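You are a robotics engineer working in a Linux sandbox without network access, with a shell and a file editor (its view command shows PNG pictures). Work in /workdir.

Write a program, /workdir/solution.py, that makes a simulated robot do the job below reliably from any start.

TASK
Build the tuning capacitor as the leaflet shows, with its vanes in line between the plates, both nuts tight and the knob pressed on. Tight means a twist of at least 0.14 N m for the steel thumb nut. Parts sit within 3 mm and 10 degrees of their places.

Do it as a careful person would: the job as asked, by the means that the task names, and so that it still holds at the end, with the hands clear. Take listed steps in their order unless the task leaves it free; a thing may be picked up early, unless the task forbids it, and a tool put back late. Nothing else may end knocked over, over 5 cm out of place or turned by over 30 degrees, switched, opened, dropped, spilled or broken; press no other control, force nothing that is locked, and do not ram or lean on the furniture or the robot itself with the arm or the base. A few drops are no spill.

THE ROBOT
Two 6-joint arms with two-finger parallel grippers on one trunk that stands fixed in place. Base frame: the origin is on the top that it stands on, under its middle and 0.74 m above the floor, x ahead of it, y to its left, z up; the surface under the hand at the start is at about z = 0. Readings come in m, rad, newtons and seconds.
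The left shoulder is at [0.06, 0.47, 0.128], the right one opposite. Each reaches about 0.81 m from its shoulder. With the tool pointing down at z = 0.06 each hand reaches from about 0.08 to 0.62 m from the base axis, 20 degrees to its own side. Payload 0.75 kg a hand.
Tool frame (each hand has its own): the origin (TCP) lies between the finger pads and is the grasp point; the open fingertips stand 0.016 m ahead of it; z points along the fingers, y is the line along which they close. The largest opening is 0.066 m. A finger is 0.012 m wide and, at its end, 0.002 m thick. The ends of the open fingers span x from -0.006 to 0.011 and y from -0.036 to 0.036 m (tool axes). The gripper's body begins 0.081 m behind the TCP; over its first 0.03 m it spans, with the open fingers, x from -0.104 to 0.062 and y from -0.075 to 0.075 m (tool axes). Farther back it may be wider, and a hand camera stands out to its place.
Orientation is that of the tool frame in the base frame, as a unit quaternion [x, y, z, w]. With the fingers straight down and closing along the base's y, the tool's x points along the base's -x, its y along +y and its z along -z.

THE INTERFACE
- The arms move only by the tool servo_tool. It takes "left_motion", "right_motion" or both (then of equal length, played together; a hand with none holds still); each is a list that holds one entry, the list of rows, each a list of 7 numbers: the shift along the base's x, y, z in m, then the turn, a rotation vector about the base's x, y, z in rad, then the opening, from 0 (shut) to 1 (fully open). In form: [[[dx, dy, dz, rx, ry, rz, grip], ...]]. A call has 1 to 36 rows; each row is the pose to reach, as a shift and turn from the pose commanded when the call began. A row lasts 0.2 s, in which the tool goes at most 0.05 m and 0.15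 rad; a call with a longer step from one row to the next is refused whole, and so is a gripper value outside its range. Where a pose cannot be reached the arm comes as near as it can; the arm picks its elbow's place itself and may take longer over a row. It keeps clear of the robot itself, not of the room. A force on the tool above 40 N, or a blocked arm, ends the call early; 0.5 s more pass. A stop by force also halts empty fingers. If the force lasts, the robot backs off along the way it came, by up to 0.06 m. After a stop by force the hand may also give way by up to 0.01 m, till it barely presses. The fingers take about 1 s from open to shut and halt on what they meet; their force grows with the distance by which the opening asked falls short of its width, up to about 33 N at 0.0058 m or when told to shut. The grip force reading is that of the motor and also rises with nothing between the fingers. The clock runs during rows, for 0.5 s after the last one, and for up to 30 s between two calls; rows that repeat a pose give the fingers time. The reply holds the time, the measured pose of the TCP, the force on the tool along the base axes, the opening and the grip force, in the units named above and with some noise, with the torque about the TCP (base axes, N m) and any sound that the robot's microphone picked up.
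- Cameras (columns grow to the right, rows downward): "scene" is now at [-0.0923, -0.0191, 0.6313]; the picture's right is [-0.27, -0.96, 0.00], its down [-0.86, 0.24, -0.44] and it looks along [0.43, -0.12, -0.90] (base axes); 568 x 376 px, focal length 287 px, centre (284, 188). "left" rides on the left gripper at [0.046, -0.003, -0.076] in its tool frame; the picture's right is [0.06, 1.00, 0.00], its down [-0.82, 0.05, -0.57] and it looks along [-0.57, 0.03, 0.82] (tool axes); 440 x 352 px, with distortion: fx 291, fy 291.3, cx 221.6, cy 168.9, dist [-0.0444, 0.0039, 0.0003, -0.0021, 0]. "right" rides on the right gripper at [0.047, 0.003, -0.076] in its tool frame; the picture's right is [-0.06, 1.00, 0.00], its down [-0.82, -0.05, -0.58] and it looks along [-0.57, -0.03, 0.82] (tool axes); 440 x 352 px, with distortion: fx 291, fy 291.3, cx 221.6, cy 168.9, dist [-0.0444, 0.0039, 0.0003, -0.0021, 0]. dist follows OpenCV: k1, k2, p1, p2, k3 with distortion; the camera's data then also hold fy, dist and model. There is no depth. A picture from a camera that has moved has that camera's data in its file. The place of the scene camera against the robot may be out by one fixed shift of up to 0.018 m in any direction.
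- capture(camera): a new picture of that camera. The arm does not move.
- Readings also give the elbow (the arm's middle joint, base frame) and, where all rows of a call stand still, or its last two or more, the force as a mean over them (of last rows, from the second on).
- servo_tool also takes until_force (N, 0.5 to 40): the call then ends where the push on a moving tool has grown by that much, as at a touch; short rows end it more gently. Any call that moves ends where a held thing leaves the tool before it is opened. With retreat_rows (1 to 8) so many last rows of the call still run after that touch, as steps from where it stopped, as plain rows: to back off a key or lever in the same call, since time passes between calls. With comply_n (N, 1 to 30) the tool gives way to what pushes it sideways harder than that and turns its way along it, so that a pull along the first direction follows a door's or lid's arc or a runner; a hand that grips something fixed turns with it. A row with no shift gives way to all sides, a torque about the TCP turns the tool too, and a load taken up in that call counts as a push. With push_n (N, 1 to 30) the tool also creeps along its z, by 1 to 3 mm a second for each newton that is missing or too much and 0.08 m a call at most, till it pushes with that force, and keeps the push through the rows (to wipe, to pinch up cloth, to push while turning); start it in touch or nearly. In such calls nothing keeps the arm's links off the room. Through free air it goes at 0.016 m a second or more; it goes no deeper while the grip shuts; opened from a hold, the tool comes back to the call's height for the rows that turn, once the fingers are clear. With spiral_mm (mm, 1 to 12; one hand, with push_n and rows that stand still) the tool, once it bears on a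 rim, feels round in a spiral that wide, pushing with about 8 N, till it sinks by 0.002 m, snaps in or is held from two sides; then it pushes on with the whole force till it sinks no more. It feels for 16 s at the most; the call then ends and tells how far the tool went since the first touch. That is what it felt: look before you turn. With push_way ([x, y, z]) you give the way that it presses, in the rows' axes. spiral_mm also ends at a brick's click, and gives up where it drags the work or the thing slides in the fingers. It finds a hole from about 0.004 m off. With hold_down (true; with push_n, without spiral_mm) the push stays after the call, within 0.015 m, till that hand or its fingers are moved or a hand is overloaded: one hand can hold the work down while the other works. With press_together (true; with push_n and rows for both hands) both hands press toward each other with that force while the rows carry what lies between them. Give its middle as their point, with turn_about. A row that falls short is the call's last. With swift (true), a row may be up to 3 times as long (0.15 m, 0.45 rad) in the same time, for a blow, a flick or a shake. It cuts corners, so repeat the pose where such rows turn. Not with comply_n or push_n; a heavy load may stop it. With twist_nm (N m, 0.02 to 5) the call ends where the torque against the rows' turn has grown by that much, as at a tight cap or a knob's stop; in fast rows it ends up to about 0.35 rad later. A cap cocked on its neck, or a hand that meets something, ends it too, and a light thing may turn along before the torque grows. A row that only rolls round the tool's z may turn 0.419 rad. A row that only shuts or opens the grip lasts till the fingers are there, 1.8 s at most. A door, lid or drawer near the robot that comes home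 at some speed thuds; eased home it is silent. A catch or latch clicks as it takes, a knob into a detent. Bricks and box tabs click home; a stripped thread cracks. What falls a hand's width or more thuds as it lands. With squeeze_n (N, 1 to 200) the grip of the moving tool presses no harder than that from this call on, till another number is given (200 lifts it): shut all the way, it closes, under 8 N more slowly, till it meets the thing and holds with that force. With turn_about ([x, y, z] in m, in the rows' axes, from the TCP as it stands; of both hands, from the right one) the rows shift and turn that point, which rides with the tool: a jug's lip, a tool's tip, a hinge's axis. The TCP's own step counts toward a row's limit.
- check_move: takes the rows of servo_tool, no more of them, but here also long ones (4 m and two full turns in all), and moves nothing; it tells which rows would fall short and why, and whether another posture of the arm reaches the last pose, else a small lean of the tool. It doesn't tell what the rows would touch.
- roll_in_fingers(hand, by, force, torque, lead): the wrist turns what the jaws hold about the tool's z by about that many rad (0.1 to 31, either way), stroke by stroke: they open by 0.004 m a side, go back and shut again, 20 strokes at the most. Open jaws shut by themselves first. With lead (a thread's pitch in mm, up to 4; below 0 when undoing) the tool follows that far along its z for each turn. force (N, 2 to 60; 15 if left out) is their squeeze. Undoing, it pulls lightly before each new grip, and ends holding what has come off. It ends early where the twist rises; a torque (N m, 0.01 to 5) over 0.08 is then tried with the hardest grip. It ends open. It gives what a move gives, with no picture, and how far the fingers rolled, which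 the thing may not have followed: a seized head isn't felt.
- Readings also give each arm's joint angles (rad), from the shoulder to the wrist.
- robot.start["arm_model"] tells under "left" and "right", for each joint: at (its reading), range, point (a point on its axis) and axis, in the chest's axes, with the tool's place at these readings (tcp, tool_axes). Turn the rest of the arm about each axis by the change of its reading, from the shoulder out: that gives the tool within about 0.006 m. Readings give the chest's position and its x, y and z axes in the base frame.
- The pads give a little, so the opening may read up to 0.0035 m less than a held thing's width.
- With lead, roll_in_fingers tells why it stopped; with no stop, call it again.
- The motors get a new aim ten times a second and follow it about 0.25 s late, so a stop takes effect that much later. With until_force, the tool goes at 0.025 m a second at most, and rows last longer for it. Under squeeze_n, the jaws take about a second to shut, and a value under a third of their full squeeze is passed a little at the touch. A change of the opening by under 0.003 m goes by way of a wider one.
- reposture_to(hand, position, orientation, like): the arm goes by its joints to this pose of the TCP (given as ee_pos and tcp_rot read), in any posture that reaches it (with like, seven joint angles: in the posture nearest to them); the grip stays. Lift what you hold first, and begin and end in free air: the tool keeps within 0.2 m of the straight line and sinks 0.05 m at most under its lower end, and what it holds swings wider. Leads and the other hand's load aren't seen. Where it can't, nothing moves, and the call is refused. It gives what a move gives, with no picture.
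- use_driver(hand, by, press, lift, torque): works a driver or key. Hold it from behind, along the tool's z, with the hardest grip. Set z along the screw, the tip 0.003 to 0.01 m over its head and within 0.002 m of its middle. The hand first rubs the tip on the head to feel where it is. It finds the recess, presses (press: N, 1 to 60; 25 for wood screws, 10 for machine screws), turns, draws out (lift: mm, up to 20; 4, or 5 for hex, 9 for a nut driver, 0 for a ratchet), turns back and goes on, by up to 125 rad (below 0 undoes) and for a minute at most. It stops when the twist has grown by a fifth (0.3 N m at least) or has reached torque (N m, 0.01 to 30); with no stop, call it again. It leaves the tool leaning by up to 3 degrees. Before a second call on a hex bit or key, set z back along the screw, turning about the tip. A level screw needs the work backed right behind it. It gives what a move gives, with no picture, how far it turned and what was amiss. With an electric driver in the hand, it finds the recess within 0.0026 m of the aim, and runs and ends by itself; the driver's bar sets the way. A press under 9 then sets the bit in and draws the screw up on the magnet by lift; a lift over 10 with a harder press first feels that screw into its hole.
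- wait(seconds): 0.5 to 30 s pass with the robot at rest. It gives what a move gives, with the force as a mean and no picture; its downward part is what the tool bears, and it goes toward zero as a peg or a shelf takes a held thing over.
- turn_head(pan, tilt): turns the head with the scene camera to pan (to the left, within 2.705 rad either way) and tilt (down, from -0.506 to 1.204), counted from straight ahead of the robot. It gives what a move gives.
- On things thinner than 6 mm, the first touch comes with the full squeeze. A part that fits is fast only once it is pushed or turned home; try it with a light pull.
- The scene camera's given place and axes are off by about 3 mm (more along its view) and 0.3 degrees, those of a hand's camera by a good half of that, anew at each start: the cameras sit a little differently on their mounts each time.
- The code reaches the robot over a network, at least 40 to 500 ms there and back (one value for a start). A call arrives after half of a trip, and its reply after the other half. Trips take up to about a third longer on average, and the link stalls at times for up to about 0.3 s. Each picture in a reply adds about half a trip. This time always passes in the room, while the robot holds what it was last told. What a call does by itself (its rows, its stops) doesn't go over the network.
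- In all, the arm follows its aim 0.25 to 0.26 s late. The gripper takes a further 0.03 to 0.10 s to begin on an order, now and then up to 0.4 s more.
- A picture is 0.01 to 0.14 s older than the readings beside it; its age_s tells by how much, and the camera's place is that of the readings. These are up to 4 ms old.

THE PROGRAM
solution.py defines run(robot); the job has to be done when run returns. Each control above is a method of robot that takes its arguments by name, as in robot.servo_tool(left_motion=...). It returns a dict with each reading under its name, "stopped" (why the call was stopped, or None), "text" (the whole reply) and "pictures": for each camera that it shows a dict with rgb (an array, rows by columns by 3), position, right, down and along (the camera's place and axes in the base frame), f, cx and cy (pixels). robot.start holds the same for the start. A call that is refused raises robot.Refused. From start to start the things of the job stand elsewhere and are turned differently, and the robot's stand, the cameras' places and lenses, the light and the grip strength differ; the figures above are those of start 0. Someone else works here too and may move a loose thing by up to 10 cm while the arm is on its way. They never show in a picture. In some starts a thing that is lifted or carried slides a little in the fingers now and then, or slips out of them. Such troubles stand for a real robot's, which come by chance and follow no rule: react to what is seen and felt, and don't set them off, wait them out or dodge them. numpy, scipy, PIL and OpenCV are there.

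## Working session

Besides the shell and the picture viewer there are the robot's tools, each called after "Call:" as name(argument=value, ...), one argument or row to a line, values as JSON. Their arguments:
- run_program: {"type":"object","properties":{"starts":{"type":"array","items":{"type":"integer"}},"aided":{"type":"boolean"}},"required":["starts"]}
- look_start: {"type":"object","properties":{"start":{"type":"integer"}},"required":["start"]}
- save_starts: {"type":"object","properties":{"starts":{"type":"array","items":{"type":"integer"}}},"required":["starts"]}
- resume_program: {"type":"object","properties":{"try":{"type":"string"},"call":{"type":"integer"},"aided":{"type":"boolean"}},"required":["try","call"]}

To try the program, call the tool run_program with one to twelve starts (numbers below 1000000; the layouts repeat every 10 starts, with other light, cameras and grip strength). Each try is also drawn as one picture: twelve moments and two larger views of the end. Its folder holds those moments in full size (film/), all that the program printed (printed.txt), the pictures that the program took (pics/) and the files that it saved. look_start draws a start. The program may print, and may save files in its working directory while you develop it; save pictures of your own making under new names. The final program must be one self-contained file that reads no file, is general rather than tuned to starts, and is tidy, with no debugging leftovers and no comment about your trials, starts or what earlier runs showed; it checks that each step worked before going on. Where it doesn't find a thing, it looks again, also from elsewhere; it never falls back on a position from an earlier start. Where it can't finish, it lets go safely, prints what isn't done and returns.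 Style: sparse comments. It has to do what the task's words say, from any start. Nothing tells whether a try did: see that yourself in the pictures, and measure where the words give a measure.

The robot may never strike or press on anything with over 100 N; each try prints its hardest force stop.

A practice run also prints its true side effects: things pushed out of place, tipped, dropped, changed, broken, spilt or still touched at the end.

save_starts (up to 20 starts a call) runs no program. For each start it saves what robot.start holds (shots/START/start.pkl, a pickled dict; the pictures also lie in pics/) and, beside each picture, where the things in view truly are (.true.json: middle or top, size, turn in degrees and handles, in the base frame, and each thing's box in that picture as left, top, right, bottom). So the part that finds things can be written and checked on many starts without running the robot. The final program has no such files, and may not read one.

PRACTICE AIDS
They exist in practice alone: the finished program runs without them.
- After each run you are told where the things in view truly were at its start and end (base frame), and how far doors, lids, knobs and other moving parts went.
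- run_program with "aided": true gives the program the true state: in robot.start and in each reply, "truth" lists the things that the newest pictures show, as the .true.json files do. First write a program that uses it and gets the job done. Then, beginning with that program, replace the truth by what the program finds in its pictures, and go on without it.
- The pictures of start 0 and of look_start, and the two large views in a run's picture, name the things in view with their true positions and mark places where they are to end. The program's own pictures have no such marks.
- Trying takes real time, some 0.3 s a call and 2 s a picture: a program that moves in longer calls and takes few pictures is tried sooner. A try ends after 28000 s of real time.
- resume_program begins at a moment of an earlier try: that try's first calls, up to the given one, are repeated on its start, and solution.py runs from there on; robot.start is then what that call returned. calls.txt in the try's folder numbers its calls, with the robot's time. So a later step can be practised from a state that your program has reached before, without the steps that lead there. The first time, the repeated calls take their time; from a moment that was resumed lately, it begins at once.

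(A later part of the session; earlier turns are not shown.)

Call:
run_program(
  starts=[20,21,22,23,24,25,26,27,28,29,30,31],
)

```text
start 20: the program ran to its end; ended at 2068 s after 1054 calls; force stops 0; side effects: none; picture: runs/013_start20/film.png
truly, at the start (base frame, m): square shaft middle [0.329, -0.192, 0.068], turned -90.0 degrees; fixed plate middle [0.099, 0.144, 0.02], turned -90.0 degrees; brass sleeve middle [0.373, -0.145, 0.016], turned 88.0 degrees; brass sleeve middle [0.197, -0.206, 0.016], turned 6.0 degrees; fixed plate middle [0.179, 0.144, 0.02], turned -90.0 degrees; brass sleeve middle [0.238, 0.047, 0.016], turned -110.0 degrees; brass sleeve middle [0.04, -0.229, 0.007], turned -177.0 degrees; fixed plate middle [0.259, 0.144, 0.02], turned -90.0 degrees; brass sleeve middle [0.291, 0.027, 0.016], turned 149.0 degrees; brass sleeve middle [0.131, -0.217, 0.016], turned -119.0 degrees; fixed plate middle [0.339, 0.144, 0.02], turned -90.0 degrees; brass sleeve middle [0.23, -0.394, 0.007], turned -46.0 degrees; brass sleeve middle [-0.002, -0.282, 0.007], turned -113.0 degrees; copper vane middle [0.109, -0.302, 0.017], turned -90.0 degrees; copper vane middle [0.197, -0.302, 0.017], turned -90.0 degrees; copper vane middle [0.285, -0.302, 0.017], turned -90.0 degrees
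truly, at the end (base frame, m): square shaft middle [0.174, -0.065, 0.074], turned -179.0 degrees; fixed plate middle [0.208, -0.066, 0.04], turned -90.0 degrees; brass sleeve middle [0.201, -0.121, 0.064], turned -37.0 degrees; fixed plate middle [0.208, -0.065, 0.056], turned -90.0 degrees; fixed plate middle [0.208, -0.066, 0.072], turned -90.0 degrees; brass sleeve middle [0.202, -0.121, 0.048], turned -112.0 degrees; fixed plate middle [0.208, -0.066, 0.088], turned -91.0 degrees; copper vane middle [0.192, -0.066, 0.054], turned -90.0 degrees; copper vane middle [0.192, -0.066, 0.07], turned -90.0 degrees; copper vane middle [0.192, -0.066, 0.086], turned -90.0 degrees; white end plate middle [0.192, -0.066, 0.106], turned -91.0 degrees; steel thumb nut middle [0.201, -0.009, 0.116], turned 169.0 degrees; steel thumb nut middle [0.201, -0.121, 0.116], turned -121.0 degrees; tuning knob middle [0.175, -0.066, 0.127], turned -60.0 degrees; orange t-shirt middle [0.278, 0.398, 0.051], its own corners (two of the hem, then the upper outer ends) [[0.279, 0.484, 0.001], [0.25, 0.446, 0.002], [0.187, 0.32, 0.001], [0.207, 0.464, 0.001]], the middle of its top edge [0.241, 0.344, 0.077], 11% lying open; green t-shirt middle [0.329, -0.518, 0.042], its own corners (two of the hem, then the upper outer ends) [[0.293, -0.397, 0.002], [0.195, -0.551, 0.011], [0.266, -0.576, 0.011], [0.343, -0.464, 0.001]], the middle of its top edge [0.277, -0.623, 0.008], 12% lying open
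 9.63  0.64  0.  ]
[1038 2033s] STEP 20 line
[1038 2033s] CHECKPOINT 1038
[1041 2037s]   cal v275 True 0.86 n125 cost 0.4 top moved [ 0.11 -0.02  0.02] 
[1041 2037s]   NOTE VANES v275 1.00 n63 -5.3
[1041 2037s] NOTE regrip [0. 0. 0. 0. 0. 0.]
[1043 2044s]    settle n=0 miss 0.47 dz 0.9
[1044 2046s]    settle n=0 miss 0.57 dz 1.1
[1045 2048s]    jaws 34.9 force 33.1
[1046 2048s]   held v276 0.89 w34.9 at [ 1.49 -0.06 21.85] by [-0.   -0.06  0.08  2.66  0.15 -0.  ] in foot [-16.8   -0.65 106.8 ]
[1047 2050s]    roll -0.09 -> q6 -0.093 aim -0.096 M [-0.37  0.1  -0.03] F [0.6 2.6 8.3] w 34.9 [179.13 -66.17 138.3 ]
[1048 2050s]   held v277 0.88 w34.9 at [ 1.47 -0.07 21.88] by [-0.02 -0.01  0.03  0.43  0.78  0.  ] in foot [-16.44  -0.56 106.81]
[1048 2050s]   NOTE VANES v277 0.33 n6 None
[1049 2053s]    jaws 43.4 force 0.1
[1053 2062s]   cal v278 True 0.84 n129 cost 0.0 top moved [-0.02 -0.    0.  ] 
[1053 2062s]   NOTE VANES v278 0.95 n64 0.1
BUILT
real 5520.663298368454 cpu 161.439837077
---------------------------------------------------------------------------------------------------------------------------------------------------------------------------------------------------------------------------------------------------------------------------------------------------------------------------------------------------------------------------------------------------------------------------------------------------------------------------------------------------------------------------------------------------------------------------------------------------------------------------------------------------------------------------------------------------------------------------------------------------------------------------------------------------------------------------------------------------------------------------------------------------------------------------------------------------------------------------------------------------------------------------------------------------------------------------------------------------------------------------------------------------------------------------------------------------------------------------------------------------------------------------------------------------------------------------------------------------------------------------------------------------------------------------------------------------------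---------------------------------------------------------------------------------------------------

start 21: the program ran to its end; ended at 1618 s after 1113 calls; force stops 0; side effects: none; picture: runs/013_start21/film.png
truly, at the start (base frame, m): square shaft middle [0.329, -0.192, 0.068], turned -90.0 degrees; fixed plate middle [0.099, 0.144, 0.02], turned -90.0 degrees; brass sleeve middle [0.305, -0.232, 0.016], turned -112.0 degrees; brass sleeve middle [0.244, -0.384, 0.007], turned 177.0 degrees; fixed plate middle [0.179, 0.144, 0.02], turned -90.0 degrees; brass sleeve middle [0.039, -0.293, 0.007], turned 155.0 degrees; brass sleeve middle [0.103, -0.233, 0.016], turned 119.0 degrees; fixed plate middle [0.259, 0.144, 0.02], turned -90.0 degrees; brass sleeve middle [0.121, -0.196, 0.016], turned -170.0 degrees; brass sleeve middle [0.07, -0.19, 0.016], turned -59.0 degrees; fixed plate middle [0.339, 0.144, 0.02], turned -90.0 degrees; brass sleeve middle [0.394, -0.326, 0.006], turned -83.0 degrees; brass sleeve middle [0.36, -0.163, 0.016], turned 39.0 degrees; copper vane middle [0.109, -0.302, 0.017], turned -90.0 degrees; copper vane middle [0.197, -0.302, 0.017], turned -90.0 degrees; copper vane middle [0.285, -0.302, 0.017], turned -90.0 degrees
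truly, at the end (base frame, m): square shaft middle [0.174, -0.064, 0.074], turned 179.0 degrees; fixed plate middle [0.208, -0.064, 0.04], turned -90.0 degrees; brass sleeve middle [0.202, -0.121, 0.048], turned 78.0 degrees; fixed plate middle [0.208, -0.065, 0.056], turned -90.0 degrees; brass sleeve middle [0.202, -0.008, 0.096], turned 68.0 degrees; brass sleeve middle [0.202, -0.12, 0.064], turned 109.0 degrees; fixed plate middle [0.208, -0.064, 0.072], turned -90.0 degrees; fixed plate middle [0.208, -0.065, 0.088], turned -90.0 degrees; brass sleeve middle [0.202, -0.12, 0.096], turned 112.0 degrees; copper vane middle [0.192, -0.064, 0.054], turned -91.0 degrees; copper vane middle [0.192, -0.064, 0.07], turned -91.0 degrees; copper vane middle [0.193, -0.065, 0.086], turned -91.0 degrees; white end plate middle [0.192, -0.064, 0.106], turned -90.0 degrees; steel thumb nut middle [0.202, -0.008, 0.116], turned 161.0 degrees; steel thumb nut middle [0.202, -0.12, 0.116], turned -109.0 degrees; tuning knob middle [0.175, -0.064, 0.127], turned -64.0 degrees
 held v284 0.88 w32.6 at [ 1.31  0.05 20.85] by [-0.01  0.01 -0.09 -0.42 -1.98 -0.01] in foot [-16.16  -0.74 118.81]
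[1099 1599s]    move z 139.0 miss [ 0.17 -0.19 -0.39  3.16 -3.29 -4.37] F [2.1 3.1 6.3]
[1100 1599s]   held v285 0.86 w32.6 at [ 1.27  0.05 20.78] by [-0.04 -0.01 -0.07  0.15 -1.97 -0.  ] in foot [-16.89  -0.13 108.39]
[1101 1601s]    bear 8 z 137.5 F [-0.3  0.5  7.4]
[1102 1602s] !! servo_tool None ['heard: snap']
[1102 1602s]    bear 11 z 136.6 F [-2.  -4.5  8.9]
[1103 1604s]    bear 10 z 136.6 F [-0.7 -4.6  8.8]
[1104 1606s]    bear 0 z 136.6 F [ 0.4  1.2 -0.4]
[1105 1607s]    jaws 43.6 force 0.0
[1109 1611s]   cal v286 True 0.89 n123 cost 0.2 top moved [-0.09 -0.32 -0.03] 
[1109 1611s]   INSPECT v286 0.86 n80 [ 0.43 -0.32  0.54  5.2   9.01 -0.  ]
[1109 1611s] STEP 20 line
[1109 1611s] CHECKPOINT 1109
[1112 1613s]   cal v287 True 0.85 n128 cost 0.4 top moved [0.01 0.1  0.  ] 
[1112 1613s]   NOTE VANES v287 0.95 n64 -0.5
BUILT
real 4404.648052930832 cpu 166.776387386
------------------------------------------------------------------------------------------------------------------------------------------------------------------------------------------------------------------------------------------------------------------------------------------------------------------------------------------------------------------------------------------------------------------------------------------------------------------------------------------------------------------------------------------------------------------------------------------------------------------------------------------------------------------------------------------------------------------------------------------------------------------------------------------------------------------------------------------------------------------------------------------------------------------------------------------------------------------------------------------------------------------------------------------------------------------------------------------------------------------------------------------------------------------------------------------------------------------------------------------------------------------------------------------------------------------------------------------------------------------------------------------------------------------------------------------------------------------------------------------------------------------------------------------------------------

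start 22: the program ran to its end; ended at 1574 s after 1030 calls; force stops 0; side effects: none; picture: runs/013_start22/film.png
truly, at the start (base frame, m): square shaft middle [0.329, -0.192, 0.068], turned -90.0 degrees; fixed plate middle [0.099, 0.144, 0.02], turned -90.0 degrees; brass sleeve middle [0.045, -0.208, 0.007], turned -85.0 degrees; brass sleeve middle [0.025, -0.252, 0.007], turned 171.0 degrees; fixed plate middle [0.179, 0.144, 0.02], turned -90.0 degrees; brass sleeve middle [-0.018, -0.205, 0.007], turned -175.0 degrees; brass sleeve middle [0.045, -0.287, 0.007], turned 61.0 degrees; fixed plate middle [0.259, 0.144, 0.02], turned -90.0 degrees; brass sleeve middle [0.087, -0.167, 0.016], turned -137.0 degrees; brass sleeve middle [0.293, 0.028, 0.016], turned -16.0 degrees; fixed plate middle [0.339, 0.144, 0.02], turned -90.0 degrees; brass sleeve middle [-0.037, -0.294, 0.007], turned 71.0 degrees; brass sleeve middle [0.351, -0.331, 0.016], turned 120.0 degrees; copper vane middle [0.109, -0.302, 0.017], turned -90.0 degrees; copper vane middle [0.197, -0.302, 0.017], turned -90.0 degrees; copper vane middle [0.285, -0.302, 0.017], turned -90.0 degrees
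truly, at the end (base frame, m): square shaft middle [0.174, -0.065, 0.074], turned 179.0 degrees; fixed plate middle [0.208, -0.066, 0.04], turned -90.0 degrees; fixed plate middle [0.208, -0.065, 0.056], turned -90.0 degrees; fixed plate middle [0.208, -0.066, 0.072], turned -90.0 degrees; fixed plate middle [0.208, -0.066, 0.088], turned -90.0 degrees; brass sleeve middle [0.201, -0.122, 0.064], turned -6.0 degrees; brass sleeve middle [0.201, -0.121, 0.048], turned -47.0 degrees; copper vane middle [0.192, -0.066, 0.054], turned -91.0 degrees; copper vane middle [0.192, -0.066, 0.07], turned -91.0 degrees; copper vane middle [0.192, -0.066, 0.086], turned -91.0 degrees; white end plate middle [0.192, -0.065, 0.106], turned -90.0 degrees; steel thumb nut middle [0.201, -0.009, 0.116], turned 160.0 degrees; steel thumb nut middle [0.201, -0.121, 0.116], turned 105.0 degrees; tuning knob middle [0.174, -0.066, 0.127], turned -63.0 degrees; orange t-shirt middle [0.278, 0.398, 0.051], its own corners (two of the hem, then the upper outer ends) [[0.279, 0.484, 0.001], [0.25, 0.446, 0.002], [0.187, 0.32, 0.001], [0.207, 0.464, 0.001]], the middle of its top edge [0.241, 0.344, 0.077], 11% lying open; green t-shirt middle [0.329, -0.518, 0.042], its own corners (two of the hem, then the upper outer ends) [[0.293, -0.397, 0.002], [0.195, -0.551, 0.011], [0.266, -0.576, 0.011], [0.343, -0.464, 0.001]], the middle of its top edge [0.277, -0.623, 0.008], 12% lying open
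 v269 0.89 w33.4 at [ 2.25 -0.2  20.43] by [-0.02 -0.   -0.12  0.55 -3.8  -0.02] in foot [-17.06  -0.07 119.69]
[1016 1553s]    move z 139.6 miss [ 0.33  0.05  0.72  2.64  4.63 -3.25] F [-0.6 -2.9  2.3]
[1017 1553s]   held v270 0.88 w33.4 at [ 2.3  -0.19 20.31] by [ 0.05  0.01 -0.11 -0.02 -1.57 -0.01] in foot [-16.75   0.1  109.67]
[1018 1555s]    bear 8 z 136.9 F [-0.3 -1.   6.2]
[1019 1557s] !! servo_tool None ['heard: snap']
[1019 1557s]    bear 11 z 135.7 F [-1.8 -3.7  8.5]
[1020 1559s]    bear 10 z 135.6 F [ 1.2  3.7 15.9]
[1021 1560s]    bear 0 z 135.7 F [ 0.  -0.2 -1.5]
[1022 1561s]    jaws 44.4 force 0.0
[1026 1566s]   cal v271 True 0.88 n125 cost 0.2 top moved [-0.35 -0.13 -0.04] 
[1026 1566s]   INSPECT v271 0.82 n80 [ 0.36 -0.35  0.02  4.32  5.72 -0.  ]
[1026 1566s] STEP 20 line
[1026 1566s] CHECKPOINT 1026
[1029 1568s]   cal v272 True 0.85 n130 cost 0.1 top moved [ 0.01  0.   -0.03] 
[1029 1568s]   NOTE VANES v272 0.98 n63 -0.6
BUILT
real 4397.05498456955 cpu 166.829688145
---------------------------------------------------------------------------------------------------------------------------------------------------------------------------------------------------------------------------------------------------------------------------------------------------------------------------------------------------------------------------------------------------------------------------------------------------------------------------------------------------------------------------------------------------------------------------------------------------------------------------------------------------------------------------------------------------------------------------------------------------------------------------------------------------------------------------------------------------------------------------------------------------------------------------------------------------------------------------------------------------------------------------------------------------------------------------------------------------------------------------------------------------------------------------------------------------------------------------------------------------------------------------------------------------------------------------------------------------------------------------------------------------------------------------------------------------------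---------------------------------------------------------------------------------------------------

start 23: the program ran to its end; ended at 1670 s after 1105 calls; force stops 0; side effects: none; picture: runs/013_start23/film.png
truly, at the start (base frame, m): square shaft middle [0.329, -0.192, 0.068], turned -90.0 degrees; fixed plate middle [0.099, 0.144, 0.02], turned -90.0 degrees; fixed plate middle [0.179, 0.144, 0.02], turned -90.0 degrees; brass sleeve middle [0.372, -0.155, 0.016], turned 138.0 degrees; fixed plate middle [0.259, 0.144, 0.02], turned -90.0 degrees; fixed plate middle [0.339, 0.144, 0.02], turned -90.0 degrees; brass sleeve middle [0.378, -0.249, 0.016], turned 103.0 degrees; copper vane middle [0.109, -0.302, 0.017], turned -90.0 degrees; copper vane middle [0.197, -0.302, 0.017], turned -90.0 degrees; copper vane middle [0.285, -0.302, 0.017], turned -90.0 degrees; white end plate middle [0.322, -0.064, 0.022], turned -90.0 degrees; steel thumb nut middle [0.104, -0.006, 0.016], turned 177.0 degrees; steel thumb nut middle [0.095, -0.054, 0.016], turned -90.0 degrees; tuning knob middle [0.095, -0.119, 0.021], turned -90.0 degrees; orange t-shirt middle [0.278, 0.398, 0.051], its own corners (two of the hem, then the upper outer ends) [[0.279, 0.484, 0.001], [0.25, 0.446, 0.002], [0.187, 0.32, 0.001], [0.207, 0.464, 0.001]], the middle of its top edge [0.241, 0.344, 0.077], 11% lying open; green t-shirt middle [0.329, -0.518, 0.042], its own corners (two of the hem, then the upper outer ends) [[0.293, -0.397, 0.002], [0.195, -0.551, 0.011], [0.266, -0.576, 0.011], [0.343, -0.464, 0.001]], the middle of its top edge [0.277, -0.623, 0.008], 12% lying open
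truly, at the end (base frame, m): square shaft middle [0.174, -0.063, 0.074], turned 179.0 degrees; fixed plate middle [0.209, -0.064, 0.04], turned -90.0 degrees; fixed plate middle [0.208, -0.063, 0.072], turned -90.0 degrees; fixed plate middle [0.209, -0.063, 0.056], turned -91.0 degrees; brass sleeve middle [0.202, -0.119, 0.048], turned -138.0 degrees; brass sleeve middle [0.202, -0.119, 0.064], turned 97.0 degrees; fixed plate middle [0.208, -0.064, 0.088], turned -90.0 degrees; brass sleeve middle [0.202, -0.119, 0.096], turned -55.0 degrees; brass sleeve middle [0.202, -0.008, 0.096], turned 107.0 degrees; copper vane middle [0.192, -0.064, 0.054], turned -91.0 degrees; copper vane middle [0.193, -0.064, 0.086], turned -91.0 degrees; copper vane middle [0.193, -0.064, 0.07], turned -91.0 degrees; white end plate middle [0.192, -0.064, 0.106], turned -90.0 degrees; steel thumb nut middle [0.202, -0.008, 0.116], turned -27.0 degrees; steel thumb nut middle [0.202, -0.12, 0.116], turned -120.0 degrees; tuning knob middle [0.175, -0.063, 0.127], turned -63.0 degrees
ld v282 0.91 w33.0 at [ 1.06  0.   19.27] by [-0.04 -0.02 -0.05  0.59 -2.46  0.  ] in foot [-17.13  -0.49 119.27]
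[1091 1650s]    move z 137.8 miss [ 0.66  0.09  0.15 -3.93  2.79 -1.46] F [-0.9  0.1  4.7]
[1092 1650s]   held v283 0.93 w33.0 at [ 1.08  0.01 19.22] by [ 0.02  0.   -0.05  0.23 -1.1   0.  ] in foot [-16.18   0.26 108.97]
[1093 1652s]    bear 8 z 136.0 F [-0.8 -2.8  6.4]
[1094 1653s] !! servo_tool None ['heard: snap']
[1094 1653s]    bear 11 z 134.6 F [ 1.9  5.1 17.4]
[1095 1655s]    bear 10 z 134.7 F [-0.2  2.4 16.9]
[1096 1657s]    bear 0 z 134.7 F [1.1 6.3 1.6]
[1097 1658s]    jaws 44.1 force 0.0
[1101 1662s]   cal v284 True 0.85 n124 cost 0.2 top moved [-0.31 -0.11 -0.02] 
[1101 1662s]   INSPECT v284 0.89 n80 [ 0.43 -0.13  0.18  0.9   7.45 -0.  ]
[1101 1662s] STEP 20 line
[1101 1662s] CHECKPOINT 1101
[1104 1664s]   cal v285 True 0.83 n127 cost 0.7 top moved [ 0.15  0.02 -0.  ] 
[1104 1664s]   NOTE VANES v285 1.00 n64 -0.6
BUILT
real 4586.480159044266 cpu 221.187168804
------------------------------------------------------------------------------------------------------------------------------------------------------------------------------------------------------------------------------------------------------------------------------------------------------------------------------------------------------------------------------------------------------------------------------------------------------------------------------------------------------------------------------------------------------------------------------------------------------------------------------------------------------------------------------------------------------------------------------------------------------------------------------------------------------------------------------------------------------------------------------------------------------------------------------------------------------------------------------------------------------------------------------------------------------------------------------------------------------------------------------------------------------------------------------------------------------------------------------------------------------------------------------------------------------------------------------------------------------------------------------------------------------------------------------------------------------------------------------------------------------------------------------------------------------------

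start 24: the program ran to its end; ended at 1354 s after 1534 calls; force stops 0; side effects: none; picture: runs/013_start24/film.png
truly, at the start (base frame, m): square shaft middle [0.329, -0.192, 0.068], turned -90.0 degrees; fixed plate middle [0.099, 0.144, 0.02], turned -90.0 degrees; brass sleeve middle [0.187, -0.439, 0.007], turned -146.0 degrees; brass sleeve middle [0.049, -0.219, 0.007], turned -91.0 degrees; fixed plate middle [0.179, 0.144, 0.02], turned -90.0 degrees; brass sleeve middle [0.341, -0.255, 0.016], turned -33.0 degrees; brass sleeve middle [0.357, -0.341, 0.016], turned 109.0 degrees; fixed plate middle [0.259, 0.144, 0.02], turned -90.0 degrees; brass sleeve middle [0.396, -0.307, 0.007], turned 150.0 degrees; brass sleeve middle [0.028, -0.304, 0.007], turned 96.0 degrees; fixed plate middle [0.339, 0.144, 0.02], turned -90.0 degrees; brass sleeve middle [-0.02, -0.124, 0.007], turned -61.0 degrees; brass sleeve middle [0.04, -0.247, 0.007], turned 174.0 degrees; copper vane middle [0.109, -0.302, 0.017], turned -90.0 degrees; copper vane middle [0.197, -0.302, 0.017], turned -90.0 degrees; copper vane middle [0.285, -0.302, 0.017], turned -90.0 degrees
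truly, at the end (base frame, m): square shaft middle [0.175, -0.064, 0.074], turned 90.0 degrees; fixed plate middle [0.209, -0.065, 0.04], turned -90.0 degrees; brass sleeve middle [0.187, -0.439, 0.007], turned -146.0 degrees; fixed plate middle [0.208, -0.064, 0.056], turned -90.0 degrees; brass sleeve middle [0.202, -0.12, 0.048], turned -26.0 degrees; fixed plate middle [0.208, -0.064, 0.072], turned -90.0 degrees; fixed plate middle [0.209, -0.064, 0.088], turned -90.0 degrees; brass sleeve middle [0.202, -0.008, 0.096], turned -170.0 degrees; copper vane middle [0.192, -0.064, 0.054], turned -90.0 degrees; copper vane middle [0.193, -0.064, 0.07], turned -90.0 degrees; copper vane middle [0.193, -0.064, 0.086], turned -90.0 degrees; white end plate middle [0.322, -0.064, 0.022], turned -90.0 degrees; steel thumb nut middle [0.109, 0.016, 0.016], turned -52.0 degrees; steel thumb nut middle [0.093, -0.041, 0.016], turned 13.0 degrees; tuning knob middle [0.095, -0.119, 0.021], turned -90.0 degrees; orange t-shirt middle [0.278, 0.398, 0.051], its own corners (two of the hem, then the upper outer ends) [[0.279, 0.484, 0.001], [0.25, 0.446, 0.002], [0.187, 0.32, 0.001], [0.207, 0.464, 0.001]], the middle of its top edge [0.241, 0.344, 0.077], 11% lying open
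^^^^^^^^^^^^^^^^^^^^^^^^^^^^^^^^^^
  File "solution.py", line 1894, in <lambda>
    setattr(cls, name, lambda self, *a, **k: g(f, self, *a, **k))
                                             ~^^^^^^^^^^^^^^^^^^
  File "solution.py", line 1919, in _
    r = f(self, path, *a, **kw)
  File "solution.py", line 634, in follow
    if not self.play(self.rows(chunk), chunk[-1], **options):
           ~~~~~~~~~^^^^^^^^^^^^^^^^^^^^^^^^^^^^^^^^^^^^^^^^
  File "solution.py", line 598, in play
    self.read(self.robot.servo_tool(**{self.side + '_motion': [rows]}, **options))
              ~~~~~~~~~~~~~~~~~~~~~^^^^^^^^^^^^^^^^^^^^^^^^^^^^^^^^^^^^^^^^^^^^^^
  File "solution.py", line 1876, in g
    r = f(**kw)
           ~~~~~~~~~~~~^^
Refused: row 16 steps farther than a row can; nothing moved
real 2547.2569291591644 cpu 317.83363592
------------------------------------------------------------------------------------------------------------------------------------------------------------------------------------------------------------------------------------------------------------------------------------------------------------------------------------------------------------------------------------------------------------------------------------------------------------------------------------------------------------------------------------------------------------------------------------------------------------------------------------------------------------------------------------------------------------------------------------------------------------------------------------------------------------------------------------------------------------------------------------------------------------------------------------------------------------------------------------------------------------------------------------------------------------------------------------------------------------------------------------------------------------------------------------------------------------------------------------------------------------------------------------------------------------------------------------------------------------------------------------------------------------------------------------------------------------------------------------------------------------------------------------------------------------

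start 25: the program ran to its end; ended at 1556 s after 1114 calls; force stops 0; side effects: none; picture: runs/013_start25/film.png
truly, at the start (base frame, m): square shaft middle [0.329, -0.192, 0.068], turned -90.0 degrees; fixed plate middle [0.099, 0.144, 0.02], turned -90.0 degrees; fixed plate middle [0.179, 0.144, 0.02], turned -90.0 degrees; brass sleeve middle [0.388, -0.327, 0.007], turned 171.0 degrees; fixed plate middle [0.259, 0.144, 0.02], turned -90.0 degrees; brass sleeve middle [0.294, -0.218, 0.016], turned 42.0 degrees; fixed plate middle [0.339, 0.144, 0.02], turned -90.0 degrees; brass sleeve middle [0.302, -0.154, 0.016], turned -25.0 degrees; copper vane middle [0.109, -0.302, 0.017], turned -90.0 degrees; copper vane middle [0.197, -0.302, 0.017], turned -90.0 degrees; copper vane middle [0.285, -0.302, 0.017], turned -90.0 degrees; white end plate middle [0.322, -0.064, 0.022], turned -90.0 degrees; steel thumb nut middle [0.095, 0.006, 0.016], turned -90.0 degrees; steel thumb nut middle [0.095, -0.054, 0.016], turned -90.0 degrees; tuning knob middle [0.103, -0.127, 0.021], turned 84.0 degrees; orange t-shirt middle [0.278, 0.398, 0.051], its own corners (two of the hem, then the upper outer ends) [[0.279, 0.484, 0.001], [0.25, 0.446, 0.002], [0.187, 0.32, 0.001], [0.207, 0.464, 0.001]], the middle of its top edge [0.241, 0.344, 0.077], 11% lying open
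truly, at the end (base frame, m): square shaft middle [0.174, -0.066, 0.074], turned 89.0 degrees; fixed plate middle [0.208, -0.066, 0.04], turned -90.0 degrees; fixed plate middle [0.207, -0.066, 0.056], turned -90.0 degrees; fixed plate middle [0.208, -0.066, 0.072], turned -90.0 degrees; brass sleeve middle [0.201, -0.122, 0.096], turned 171.0 degrees; brass sleeve middle [0.201, -0.122, 0.048], turned -113.0 degrees; fixed plate middle [0.208, -0.066, 0.088], turned -91.0 degrees; copper vane middle [0.192, -0.066, 0.054], turned -91.0 degrees; copper vane middle [0.192, -0.066, 0.086], turned -91.0 degrees; copper vane middle [0.192, -0.066, 0.07], turned -91.0 degrees; white end plate middle [0.192, -0.066, 0.106], turned -91.0 degrees; steel thumb nut middle [0.202, -0.01, 0.116], turned -169.0 degrees; steel thumb nut middle [0.201, -0.122, 0.116], turned -111.0 degrees; tuning knob middle [0.174, -0.066, 0.127], turned 68.0 degrees; orange t-shirt middle [0.278, 0.398, 0.051], its own corners (two of the hem, then the upper outer ends) [[0.279, 0.484, 0.001], [0.25, 0.446, 0.002], [0.187, 0.32, 0.001], [0.207, 0.464, 0.001]], the middle of its top edge [0.241, 0.344, 0.077], 11% lying open; green t-shirt middle [0.329, -0.518, 0.042], its own corners (two of the hem, then the upper outer ends) [[0.293, -0.397, 0.002], [0.195, -0.551, 0.011], [0.266, -0.576, 0.011], [0.343, -0.464, 0.001]], the middle of its top edge [0.277, -0.623, 0.008], 12% lying open
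 held v277 0.93 w32.4 at [ 2.12 -0.04 19.4 ] by [-0.03 -0.03 -0.07  1.07 -3.07  0.01] in foot [-16.62   0.46 117.9 ]
[1100 1537s]    move z 138.1 miss [ 0.51 -0.68  0.17  1.57 -2.81 -0.62] F [-0.1  5.6  6.4]
[1101 1537s]   held v278 0.90 w32.4 at [ 2.17 -0.05 19.32] by [ 0.04 -0.01 -0.08  0.96 -0.99  0.01] in foot [-16.56  -0.77 109.05]
[1102 1539s]    bear 8 z 136.3 F [0.7 2.6 7.9]
[1103 1541s] !! servo_tool None ['heard: snap']
[1103 1541s]    bear 11 z 135.3 F [-1.1 -4.9  9.6]
[1104 1542s]    bear 10 z 135.3 F [-2.  -6.8  8.9]
[1105 1544s]    bear 0 z 135.2 F [0.9 7.2 1.2]
[1106 1545s]    jaws 44.2 force 0.1
[1110 1549s]   cal v279 True 0.84 n125 cost 0.5 top moved [-0.59 -0.23 -0.05] 
[1110 1549s]   INSPECT v279 0.88 n80 [ 0.6  -0.04 -0.23  2.12  7.4   0.  ]
[1110 1549s] STEP 20 line
[1110 1549s] CHECKPOINT 1110
[1113 1551s]   cal v280 True 0.81 n125 cost 0.6 top moved [ 0.03 -0.14 -0.04] 
[1113 1551s]   NOTE VANES v280 0.97 n64 -0.3
BUILT
real 4498.230014801025 cpu 164.532584288
---------------------------------------------------------------------------------------------------------------------------------------------------------------------------------------------------------------------------------------------------------------------------------------------------------------------------------------------------------------------------------------------------------------------------------------------------------------------------------------------------------------------------------------------------------------------------------------------------------------------------------------------------------------------------------------------------------------------------------------------------------------------------------------------------------------------------------------------------------------------------------------------------------------------------------------------------------------------------------------------------------------------------------------------------------------------------------------------------------------------------------------------------------------------------------------------------------------------------------------------------------------------------------------------------------------------------------------------------------------------------------------------------------------------------------------------------------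---------------------------------------------------------------------------------------------------

start 26: the program ran to its end; ended at 811 s after 351 calls; force stops 6, the hardest at 55 N; side effects: none; picture: runs/013_start26/film.png
truly, at the start (base frame, m): square shaft middle [0.329, -0.192, 0.068], turned -90.0 degrees; fixed plate middle [0.099, 0.144, 0.02], turned -90.0 degrees; brass sleeve middle [0.362, -0.167, 0.016], turned -97.0 degrees; brass sleeve middle [0.155, -0.195, 0.016], turned 67.0 degrees; fixed plate middle [0.179, 0.144, 0.02], turned -90.0 degrees; brass sleeve middle [0.4, -0.239, 0.007], turned -94.0 degrees; brass sleeve middle [0.277, -0.216, 0.016], turned 79.0 degrees; fixed plate middle [0.259, 0.144, 0.02], turned -90.0 degrees; brass sleeve middle [0.376, -0.321, 0.016], turned 87.0 degrees; brass sleeve middle [0.339, -0.315, 0.016], turned -54.0 degrees; fixed plate middle [0.339, 0.144, 0.02], turned -90.0 degrees; brass sleeve middle [0.094, 0.044, 0.016], turned -151.0 degrees; brass sleeve middle [0.047, -0.142, 0.007], turned 101.0 degrees; copper vane middle [0.109, -0.302, 0.017], turned -90.0 degrees; copper vane middle [0.197, -0.302, 0.017], turned -90.0 degrees; copper vane middle [0.285, -0.302, 0.017], turned -90.0 degrees
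truly, at the end (base frame, m): square shaft middle [0.174, -0.064, 0.074], turned -179.0 degrees; fixed plate middle [0.209, -0.064, 0.04], turned -90.0 degrees; brass sleeve middle [0.362, -0.167, 0.016], turned -97.0 degrees; brass sleeve middle [0.155, -0.195, 0.016], turned 67.0 degrees; fixed plate middle [0.18, 0.144, 0.02], turned -90.0 degrees; brass sleeve middle [0.4, -0.239, 0.007], turned -94.0 degrees; brass sleeve middle [0.277, -0.216, 0.016], turned 79.0 degrees; fixed plate middle [0.26, 0.144, 0.02], turned -90.0 degrees; brass sleeve middle [0.376, -0.321, 0.016], turned 87.0 degrees; brass sleeve middle [0.339, -0.315, 0.016], turned -54.0 degrees; fixed plate middle [0.34, 0.144, 0.02], turned -90.0 degrees; brass sleeve middle [0.094, 0.044, 0.016], turned -151.0 degrees; brass sleeve middle [0.047, -0.142, 0.007], turned 101.0 degrees; copper vane middle [0.109, -0.306, 0.017], turned -89.0 degrees; copper vane middle [0.197, -0.302, 0.017], turned -90.0 degrees; copper vane middle [0.286, -0.301, 0.017], turned -90.0 degrees
4 -302.02]
[350 806s]   sighted v101 vane(93,-305,7,1.00) vane(181,-301,8,0.99)
Traceback (most recent call last):
  File "solution.py", line 2050, in run
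    try: h.build(); print('BUILT')
         ~~~~~~~^^
  File "solution.py", line 1840, in build
    arm = self.install(seat)
  File "solution.py", line 1894, in <lambda>
    setattr(cls, name, lambda self, *a, **k: g(f, self, *a, **k))
                                             ~^^^^^^^^^^^^^^^^^^
  File "solution.py", line 2037, in _
    DEV['tag'] = seat.kind.name; DEV['step'] = 20 - len(self.todo); say('STEP', DEV['step'], seat.kind.name); checkpoint(self); return f(self, seat)
                                                                                                                                       ~^^^^^^^^^^^^
  File "solution.py", line 1799, in install
    raise Stuck(f'the {seat.kind.name} does not stay in its place')
<run_path>.Stuck: the vane does not stay in its place
real 1636.562689781189 cpu 399.490045619
------------------------------------------------------------------------------------------------------------------------------------------------------------------------------------------------------------------------------------------------------------------------------------------------------------------------------------------------------------------------------------------------------------------------------------------------------------------------------------------------------------------------------------------------------------------------------------------------------------------------------------------------------------------------------------------------------------------------------------------------------------------------------------------------------------------------------------------------------------------------------------------------------------------------------------------------------------------------------------------------------------------------------------------------------------------------------------------------------------------------------------------------------------------------------------------------------------------------------------------------------------------------------------------------------------------------------------------------------------------------------------------------------------------------------------------------------------------------------------------------------------------------------------------------------------

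start 27: the program ran to its end; ended at 1667 s after 1161 calls; force stops 0; side effects: none; picture: runs/013_start27/film.png
truly, at the start (base frame, m): square shaft middle [0.329, -0.192, 0.068], turned -90.0 degrees; fixed plate middle [0.099, 0.144, 0.02], turned -90.0 degrees; brass sleeve middle [0.314, 0.026, 0.016], turned 162.0 degrees; fixed plate middle [0.179, 0.144, 0.02], turned -90.0 degrees; brass sleeve middle [0.396, -0.036, 0.006], turned -79.0 degrees; brass sleeve middle [0.237, -0.196, 0.016], turned 99.0 degrees; fixed plate middle [0.259, 0.144, 0.02], turned -90.0 degrees; brass sleeve middle [0.274, -0.173, 0.016], turned -30.0 degrees; brass sleeve middle [0.231, -0.443, 0.007], turned 78.0 degrees; fixed plate middle [0.339, 0.144, 0.02], turned -90.0 degrees; brass sleeve middle [0.336, -0.281, 0.016], turned -21.0 degrees; copper vane middle [0.109, -0.302, 0.017], turned -90.0 degrees; copper vane middle [0.197, -0.302, 0.017], turned -90.0 degrees; copper vane middle [0.285, -0.302, 0.017], turned -90.0 degrees; white end plate middle [0.322, -0.064, 0.022], turned -90.0 degrees; steel thumb nut middle [0.105, 0.013, 0.016], turned 157.0 degrees
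truly, at the end (base frame, m): square shaft middle [0.173, -0.066, 0.074], turned 178.0 degrees; fixed plate middle [0.207, -0.066, 0.04], turned -90.0 degrees; brass sleeve middle [0.201, -0.122, 0.064], turned -169.0 degrees; fixed plate middle [0.207, -0.066, 0.056], turned -90.0 degrees; brass sleeve middle [0.201, -0.01, 0.096], turned 57.0 degrees; fixed plate middle [0.208, -0.066, 0.072], turned -90.0 degrees; fixed plate middle [0.207, -0.067, 0.088], turned -90.0 degrees; brass sleeve middle [0.2, -0.122, 0.048], turned 145.0 degrees; copper vane middle [0.191, -0.067, 0.055], turned -92.0 degrees; copper vane middle [0.191, -0.067, 0.071], turned -92.0 degrees; copper vane middle [0.191, -0.067, 0.086], turned -92.0 degrees; white end plate middle [0.19, -0.066, 0.106], turned -91.0 degrees; steel thumb nut middle [0.201, -0.01, 0.116], turned -43.0 degrees; steel thumb nut middle [0.201, -0.122, 0.116], turned -119.0 degrees; tuning knob middle [0.173, -0.066, 0.127], turned -63.0 degrees; orange t-shirt middle [0.278, 0.398, 0.051], its own corners (two of the hem, then the upper outer ends) [[0.279, 0.484, 0.001], [0.25, 0.446, 0.002], [0.187, 0.32, 0.001], [0.207, 0.464, 0.001]], the middle of its top edge [0.241, 0.344, 0.077], 11% lying open
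4 -0.02 -0.09  0.86 -1.24  0.01] in foot [-16.69   0.67 119.94]
[1146 1646s]    move z 139.9 miss [ 0.18 -0.44  1.31  5.12 -0.84  1.46] F [-1.1  2.9  6.4]
[1147 1646s]   held v276 0.85 w33.4 at [ 2.2  -0.09 20.15] by [ 0.   -0.   -0.08  0.58 -1.46  0.01] in foot [-17.04  -0.63 110.47]
[1148 1648s]    bear 8 z 138.5 F [2.2 7.1 5.6]
[1149 1650s]    bear 11 z 136.6 F [ 2.6  3.6 11.8]
[1150 1651s] !! servo_tool None ['heard: snap']
[1150 1651s]    bear 14 z 135.6 F [ 0.4 -0.5 12.3]
[1151 1653s]    bear 10 z 135.4 F [-0.3 -1.4  7.3]
[1152 1654s]    bear 0 z 135.4 F [ 0.  -0.7 -6.1]
[1153 1655s]    jaws 44.0 force 0.0
[1157 1660s]   cal v277 True 0.87 n125 cost 0.5 top moved [-0.28 -0.61 -0.03] 
[1157 1660s]   INSPECT v277 0.94 n80 [-0.   -0.37 -0.31  2.39 -6.61  0.  ]
[1157 1660s] STEP 20 line
[1157 1660s] CHECKPOINT 1157
[1160 1662s]   cal v278 True 0.83 n130 cost 0.9 top moved [-0.11  0.12 -0.03] 
[1160 1662s]   NOTE VANES v278 1.00 n63 -2.1
BUILT
real 4904.069063663483 cpu 172.97757311
---------------------------------------------------------------------------------------------------------------------------------------------------------------------------------------------------------------------------------------------------------------------------------------------------------------------------------------------------------------------------------------------------------------------------------------------------------------------------------------------------------------------------------------------------------------------------------------------------------------------------------------------------------------------------------------------------------------------------------------------------------------------------------------------------------------------------------------------------------------------------------------------------------------------------------------------------------------------------------------------------------------------------------------------------------------------------------------------------------------------------------------------------------------------------------------------------------------------------------------------------------------------------------------------------------------------------------------------------------------------------------------------------------------------------------------------------------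---------------------------------------------------------------------------------------------------

start 28: the program ran to its end; ended at 1582 s after 1070 calls; force stops 0; side effects: none; picture: runs/013_start28/film.png
truly, at the start (base frame, m): square shaft middle [0.329, -0.192, 0.068], turned -90.0 degrees; fixed plate middle [0.099, 0.144, 0.02], turned -90.0 degrees; brass sleeve middle [0.126, 0.055, 0.016], turned 69.0 degrees; brass sleeve middle [0.177, 0.046, 0.016], turned -122.0 degrees; fixed plate middle [0.179, 0.144, 0.02], turned -90.0 degrees; brass sleeve middle [-0.007, -0.076, 0.007], turned 8.0 degrees; fixed plate middle [0.259, 0.144, 0.02], turned -90.0 degrees; brass sleeve middle [0.307, 0.05, 0.016], turned -170.0 degrees; brass sleeve middle [0.319, -0.226, 0.016], turned -85.0 degrees; fixed plate middle [0.339, 0.144, 0.02], turned -90.0 degrees; brass sleeve middle [-0.008, -0.286, 0.007], turned -94.0 degrees; brass sleeve middle [0.133, -0.172, 0.016], turned 40.0 degrees; copper vane middle [0.11, -0.28, 0.017], turned -3.0 degrees; copper vane middle [0.197, -0.302, 0.017], turned -90.0 degrees; copper vane middle [0.285, -0.302, 0.017], turned -90.0 degrees; white end plate middle [0.322, -0.064, 0.022], turned -90.0 degrees
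truly, at the end (base frame, m): square shaft middle [0.174, -0.065, 0.074], turned 179.0 degrees; fixed plate middle [0.209, -0.065, 0.04], turned -90.0 degrees; fixed plate middle [0.208, -0.064, 0.056], turned -90.0 degrees; brass sleeve middle [0.202, -0.009, 0.096], turned 113.0 degrees; fixed plate middle [0.208, -0.065, 0.072], turned -90.0 degrees; brass sleeve middle [0.202, -0.12, 0.048], turned 122.0 degrees; fixed plate middle [0.208, -0.065, 0.088], turned -90.0 degrees; brass sleeve middle [0.202, -0.12, 0.064], turned -97.0 degrees; copper vane middle [0.192, -0.065, 0.054], turned -91.0 degrees; copper vane middle [0.192, -0.065, 0.07], turned -91.0 degrees; copper vane middle [0.193, -0.065, 0.086], turned -91.0 degrees; white end plate middle [0.192, -0.065, 0.106], turned -90.0 degrees; steel thumb nut middle [0.202, -0.009, 0.116], turned -168.0 degrees; steel thumb nut middle [0.202, -0.121, 0.116], turned -114.0 degrees; tuning knob middle [0.175, -0.065, 0.127], turned -62.0 degrees; orange t-shirt middle [0.278, 0.398, 0.051], its own corners (two of the hem, then the upper outer ends) [[0.279, 0.484, 0.001], [0.25, 0.446, 0.002], [0.187, 0.32, 0.001], [0.207, 0.464, 0.001]], the middle of its top edge [0.241, 0.344, 0.077], 11% lying open
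ld v273 0.87 w33.5 at [ 1.28 -0.01 19.25] by [-0.05 -0.02 -0.04  1.17 -2.58  0.  ] in foot [-16.35   1.08 117.05]
[1056 1562s]    move z 138.0 miss [ 0.45 -0.44  0.64  3.84  3.3  -1.42] F [1.5 2.7 4.1]
[1057 1562s]   held v274 0.90 w33.5 at [ 1.26 -0.01 19.23] by [-0.02  0.   -0.02  0.45 -1.81 -0.  ] in foot [-17.09  -0.39 109.24]
[1058 1564s]    bear 8 z 135.5 F [ 3.1  7.4 10.7]
[1059 1565s] !! servo_tool None ['heard: snap']
[1059 1565s]    bear 11 z 134.6 F [ 0.8  3.1 12.7]
[1060 1567s]    bear 10 z 134.5 F [ 1.6  2.6 12.5]
[1061 1569s]    bear 0 z 134.6 F [-0.2  0.3 -1.2]
[1062 1570s]    jaws 44.0 force 0.1
[1066 1574s]   cal v275 True 0.87 n126 cost 0.3 top moved [-0.12 -0.37 -0.04] 
[1066 1574s]   INSPECT v275 0.85 n80 [ 0.37 -0.44  0.17  4.52  4.75 -0.  ]
[1066 1574s] STEP 20 line
[1066 1574s] CHECKPOINT 1066
[1069 1576s]   cal v276 True 0.86 n130 cost 0.9 top moved [-0.1   0.14 -0.04] 
[1069 1576s]   NOTE VANES v276 1.00 n63 -0.8
BUILT
real 4614.061010122299 cpu 164.485898429
---------------------------------------------------------------------------------------------------------------------------------------------------------------------------------------------------------------------------------------------------------------------------------------------------------------------------------------------------------------------------------------------------------------------------------------------------------------------------------------------------------------------------------------------------------------------------------------------------------------------------------------------------------------------------------------------------------------------------------------------------------------------------------------------------------------------------------------------------------------------------------------------------------------------------------------------------------------------------------------------------------------------------------------------------------------------------------------------------------------------------------------------------------------------------------------------------------------------------------------------------------------------------------------------------------------------------------------------------------------------------------------------------------------------------------------------------------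---------------------------------------------------------------------------------------------------

start 29: the program ran to its end; ended at 1591 s after 1050 calls; force stops 0; side effects: none; picture: runs/013_start29/film.png
truly, at the start (base frame, m): square shaft middle [0.329, -0.192, 0.068], turned -90.0 degrees; fixed plate middle [0.099, 0.144, 0.02], turned -90.0 degrees; brass sleeve middle [0.232, -0.201, 0.016], turned 24.0 degrees; brass sleeve middle [0.041, -0.137, 0.007], turned -159.0 degrees; fixed plate middle [0.179, 0.144, 0.02], turned -90.0 degrees; brass sleeve middle [0.371, -0.263, 0.016], turned 44.0 degrees; brass sleeve middle [0.303, -0.234, 0.016], turned -127.0 degrees; fixed plate middle [0.259, 0.144, 0.02], turned -90.0 degrees; brass sleeve middle [0.04, -0.242, 0.007], turned -166.0 degrees; fixed plate middle [0.339, 0.144, 0.02], turned -90.0 degrees; brass sleeve middle [0.044, -0.18, 0.007], turned 82.0 degrees; brass sleeve middle [0.367, -0.313, 0.016], turned -113.0 degrees; copper vane middle [0.109, -0.302, 0.017], turned -90.0 degrees; copper vane middle [0.197, -0.302, 0.017], turned -90.0 degrees; copper vane middle [0.285, -0.302, 0.017], turned -90.0 degrees; white end plate middle [0.322, -0.064, 0.022], turned -90.0 degrees
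truly, at the end (base frame, m): square shaft middle [0.173, -0.066, 0.074], turned 178.0 degrees; fixed plate middle [0.208, -0.066, 0.04], turned -90.0 degrees; fixed plate middle [0.208, -0.066, 0.056], turned -90.0 degrees; brass sleeve middle [0.201, -0.122, 0.064], turned -157.0 degrees; fixed plate middle [0.208, -0.066, 0.072], turned -90.0 degrees; brass sleeve middle [0.201, -0.009, 0.08], turned 13.0 degrees; fixed plate middle [0.208, -0.066, 0.088], turned -90.0 degrees; brass sleeve middle [0.201, -0.121, 0.048], turned 53.0 degrees; copper vane middle [0.191, -0.067, 0.054], turned -92.0 degrees; copper vane middle [0.192, -0.066, 0.07], turned -92.0 degrees; copper vane middle [0.192, -0.067, 0.086], turned -92.0 degrees; white end plate middle [0.191, -0.066, 0.106], turned -91.0 degrees; steel thumb nut middle [0.201, -0.01, 0.116], turned 157.0 degrees; steel thumb nut middle [0.201, -0.122, 0.116], turned -99.0 degrees; tuning knob middle [0.174, -0.066, 0.127], turned -61.0 degrees; orange t-shirt middle [0.278, 0.398, 0.051], its own corners (two of the hem, then the upper outer ends) [[0.279, 0.484, 0.001], [0.25, 0.446, 0.002], [0.187, 0.32, 0.001], [0.208, 0.464, 0.001]], the middle of its top edge [0.241, 0.344, 0.077], 11% lying open
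ld v268 0.82 w33.5 at [ 1.01  0.04 21.7 ] by [-0.03 -0.01 -0.03  0.53 -1.57  0.  ] in foot [-17.1    0.05 119.21]
[1036 1571s]    move z 141.4 miss [ 0.35  0.28  1.77  1.18 -1.76  0.99] F [0.4 2.3 5.8]
[1037 1571s]   held v269 0.90 w33.5 at [ 0.99  0.02 21.68] by [-0.02 -0.02 -0.03  1.11 -1.51  0.01] in foot [-16.94   0.2  110.74]
[1038 1573s]    bear 8 z 137.9 F [ 0.  -1.7  3.3]
[1039 1574s] !! servo_tool None ['heard: snap']
[1039 1574s]    bear 11 z 136.6 F [ 2.3  7.2 14.8]
[1040 1576s]    bear 10 z 136.6 F [ 2.   6.2 14.2]
[1041 1578s]    bear 0 z 136.6 F [ 1.1  3.9 -1. ]
[1042 1579s]    jaws 44.4 force 0.0
[1046 1583s]   cal v270 True 0.88 n126 cost 0.3 top moved [-0.36 -0.23 -0.05] 
[1046 1583s]   INSPECT v270 0.93 n80 [ 0.22 -0.21 -0.07 -0.97 -0.25 -0.  ]
[1046 1583s] STEP 20 line
[1046 1583s] CHECKPOINT 1046
[1049 1585s]   cal v271 True 0.87 n129 cost 0.7 top moved [-0.01 -0.14 -0.03] 
[1049 1585s]   NOTE VANES v271 1.00 n64 -1.5
BUILT
real 4690.626070022583 cpu 152.563460149
---------------------------------------------------------------------------------------------------------------------------------------------------------------------------------------------------------------------------------------------------------------------------------------------------------------------------------------------------------------------------------------------------------------------------------------------------------------------------------------------------------------------------------------------------------------------------------------------------------------------------------------------------------------------------------------------------------------------------------------------------------------------------------------------------------------------------------------------------------------------------------------------------------------------------------------------------------------------------------------------------------------------------------------------------------------------------------------------------------------------------------------------------------------------------------------------------------------------------------------------------------------------------------------------------------------------------------------------------------------------------------------------------------------------------------------------------------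---------------------------------------------------------------------------------------------------

start 30: the program ran to its end; ended at 2036 s after 1085 calls; force stops 0; side effects: none; picture: runs/013_start30/film.png
truly, at the start (base frame, m): square shaft middle [0.329, -0.192, 0.068], turned -90.0 degrees; fixed plate middle [0.1, 0.144, 0.02], turned -90.0 degrees; brass sleeve middle [0.373, -0.145, 0.016], turned 88.0 degrees; brass sleeve middle [0.197, -0.206, 0.016], turned 6.0 degrees; fixed plate middle [0.18, 0.144, 0.02], turned -90.0 degrees; brass sleeve middle [0.238, 0.047, 0.016], turned -110.0 degrees; brass sleeve middle [0.04, -0.229, 0.007], turned -177.0 degrees; fixed plate middle [0.259, 0.144, 0.02], turned -90.0 degrees; brass sleeve middle [0.291, 0.027, 0.016], turned 149.0 degrees; brass sleeve middle [0.131, -0.217, 0.016], turned -119.0 degrees; fixed plate middle [0.339, 0.144, 0.02], turned -90.0 degrees; brass sleeve middle [0.23, -0.394, 0.007], turned -46.0 degrees; brass sleeve middle [-0.002, -0.282, 0.007], turned -113.0 degrees; copper vane middle [0.109, -0.302, 0.017], turned -90.0 degrees; copper vane middle [0.197, -0.302, 0.017], turned -90.0 degrees; copper vane middle [0.285, -0.302, 0.017], turned -90.0 degrees
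truly, at the end (base frame, m): square shaft middle [0.174, -0.065, 0.074], turned 179.0 degrees; fixed plate middle [0.208, -0.064, 0.04], turned -90.0 degrees; brass sleeve middle [0.202, -0.12, 0.064], turned -24.0 degrees; fixed plate middle [0.208, -0.064, 0.056], turned -90.0 degrees; fixed plate middle [0.208, -0.064, 0.072], turned -90.0 degrees; brass sleeve middle [0.202, -0.12, 0.048], turned -134.0 degrees; fixed plate middle [0.208, -0.064, 0.088], turned -90.0 degrees; copper vane middle [0.192, -0.065, 0.054], turned -91.0 degrees; copper vane middle [0.192, -0.065, 0.07], turned -91.0 degrees; copper vane middle [0.193, -0.065, 0.086], turned -91.0 degrees; white end plate middle [0.192, -0.065, 0.106], turned -90.0 degrees; steel thumb nut middle [0.202, -0.009, 0.116], turned -170.0 degrees; steel thumb nut middle [0.202, -0.121, 0.116], turned -103.0 degrees; tuning knob middle [0.175, -0.065, 0.127], turned -62.0 degrees; orange t-shirt middle [0.278, 0.398, 0.051], its own corners (two of the hem, then the upper outer ends) [[0.279, 0.484, 0.001], [0.25, 0.446, 0.002], [0.187, 0.32, 0.001], [0.208, 0.464, 0.001]], the middle of its top edge [0.241, 0.344, 0.077], 11% lying open; green t-shirt middle [0.328, -0.518, 0.042], its own corners (two of the hem, then the upper outer ends) [[0.292, -0.397, 0.002], [0.195, -0.551, 0.011], [0.265, -0.576, 0.011], [0.342, -0.465, 0.001]], the middle of its top edge [0.277, -0.623, 0.008], 12% lying open
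ld v272 0.84 w33.2 at [ 2.07 -0.1  20.19] by [ 0.03 -0.02 -0.11  0.95 -2.03  0.01] in foot [-16.76  -0.53 118.28]
[1071 2011s]    move z 137.6 miss [-0.03 -0.14 -0.93 -1.96  1.8  -2.97] F [1.7 4.7 5.7]
[1072 2011s]   held v273 0.82 w33.2 at [ 2.08 -0.11 20.1 ] by [ 0.01 -0.01 -0.08  0.96 -1.54  0.01] in foot [-16.93  -0.28 107.66]
[1073 2014s]    bear 8 z 136.6 F [ -2.1 -11.6   2.6]
[1074 2016s] !! servo_tool None ['heard: snap']
[1074 2016s]    bear 11 z 135.2 F [-0.6 -3.  10.1]
[1075 2017s]    bear 10 z 135.3 F [-1.2 -4.8  8.5]
[1076 2019s]    bear 0 z 135.3 F [2.6 7.1 2.7]
[1077 2021s]    jaws 44.4 force 0.0
[1081 2026s]   cal v274 True 0.85 n126 cost 0.1 top moved [-0.19  0.03 -0.  ] 
[1081 2026s]   INSPECT v274 0.85 n80 [ 0.51 -0.24  0.4   1.84  7.73 -0.  ]
[1081 2026s] STEP 20 line
[1081 2026s] CHECKPOINT 1081
[1084 2030s]   cal v275 True 0.82 n130 cost 0.2 top moved [ 0.05  0.   -0.02] 
[1084 2030s]   NOTE VANES v275 0.97 n64 -0.9
BUILT
real 5286.578767776489 cpu 159.096366763
---------------------------------------------------------------------------------------------------------------------------------------------------------------------------------------------------------------------------------------------------------------------------------------------------------------------------------------------------------------------------------------------------------------------------------------------------------------------------------------------------------------------------------------------------------------------------------------------------------------------------------------------------------------------------------------------------------------------------------------------------------------------------------------------------------------------------------------------------------------------------------------------------------------------------------------------------------------------------------------------------------------------------------------------------------------------------------------------------------------------------------------------------------------------------------------------------------------------------------------------------------------------------------------------------------------------------------------------------------------------------------------------------------------------------------------------------------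---------------------------------------------------------------------------------------------------

start 31: the program ran to its end; ended at 2049 s after 1162 calls; force stops 0; side effects: none; picture: runs/013_start31/film.png
truly, at the start (base frame, m): square shaft middle [0.329, -0.192, 0.068], turned -90.0 degrees; fixed plate middle [0.099, 0.144, 0.02], turned -90.0 degrees; brass sleeve middle [0.305, -0.232, 0.016], turned -112.0 degrees; brass sleeve middle [0.244, -0.384, 0.007], turned 177.0 degrees; fixed plate middle [0.179, 0.144, 0.02], turned -90.0 degrees; brass sleeve middle [0.039, -0.293, 0.007], turned 155.0 degrees; brass sleeve middle [0.103, -0.233, 0.016], turned 119.0 degrees; fixed plate middle [0.259, 0.144, 0.02], turned -90.0 degrees; brass sleeve middle [0.121, -0.196, 0.016], turned -170.0 degrees; brass sleeve middle [0.07, -0.19, 0.016], turned -59.0 degrees; fixed plate middle [0.339, 0.144, 0.02], turned -90.0 degrees; brass sleeve middle [0.394, -0.326, 0.006], turned -83.0 degrees; brass sleeve middle [0.36, -0.163, 0.016], turned 39.0 degrees; copper vane middle [0.109, -0.302, 0.017], turned -90.0 degrees; copper vane middle [0.197, -0.302, 0.017], turned -90.0 degrees; copper vane middle [0.285, -0.302, 0.017], turned -90.0 degrees
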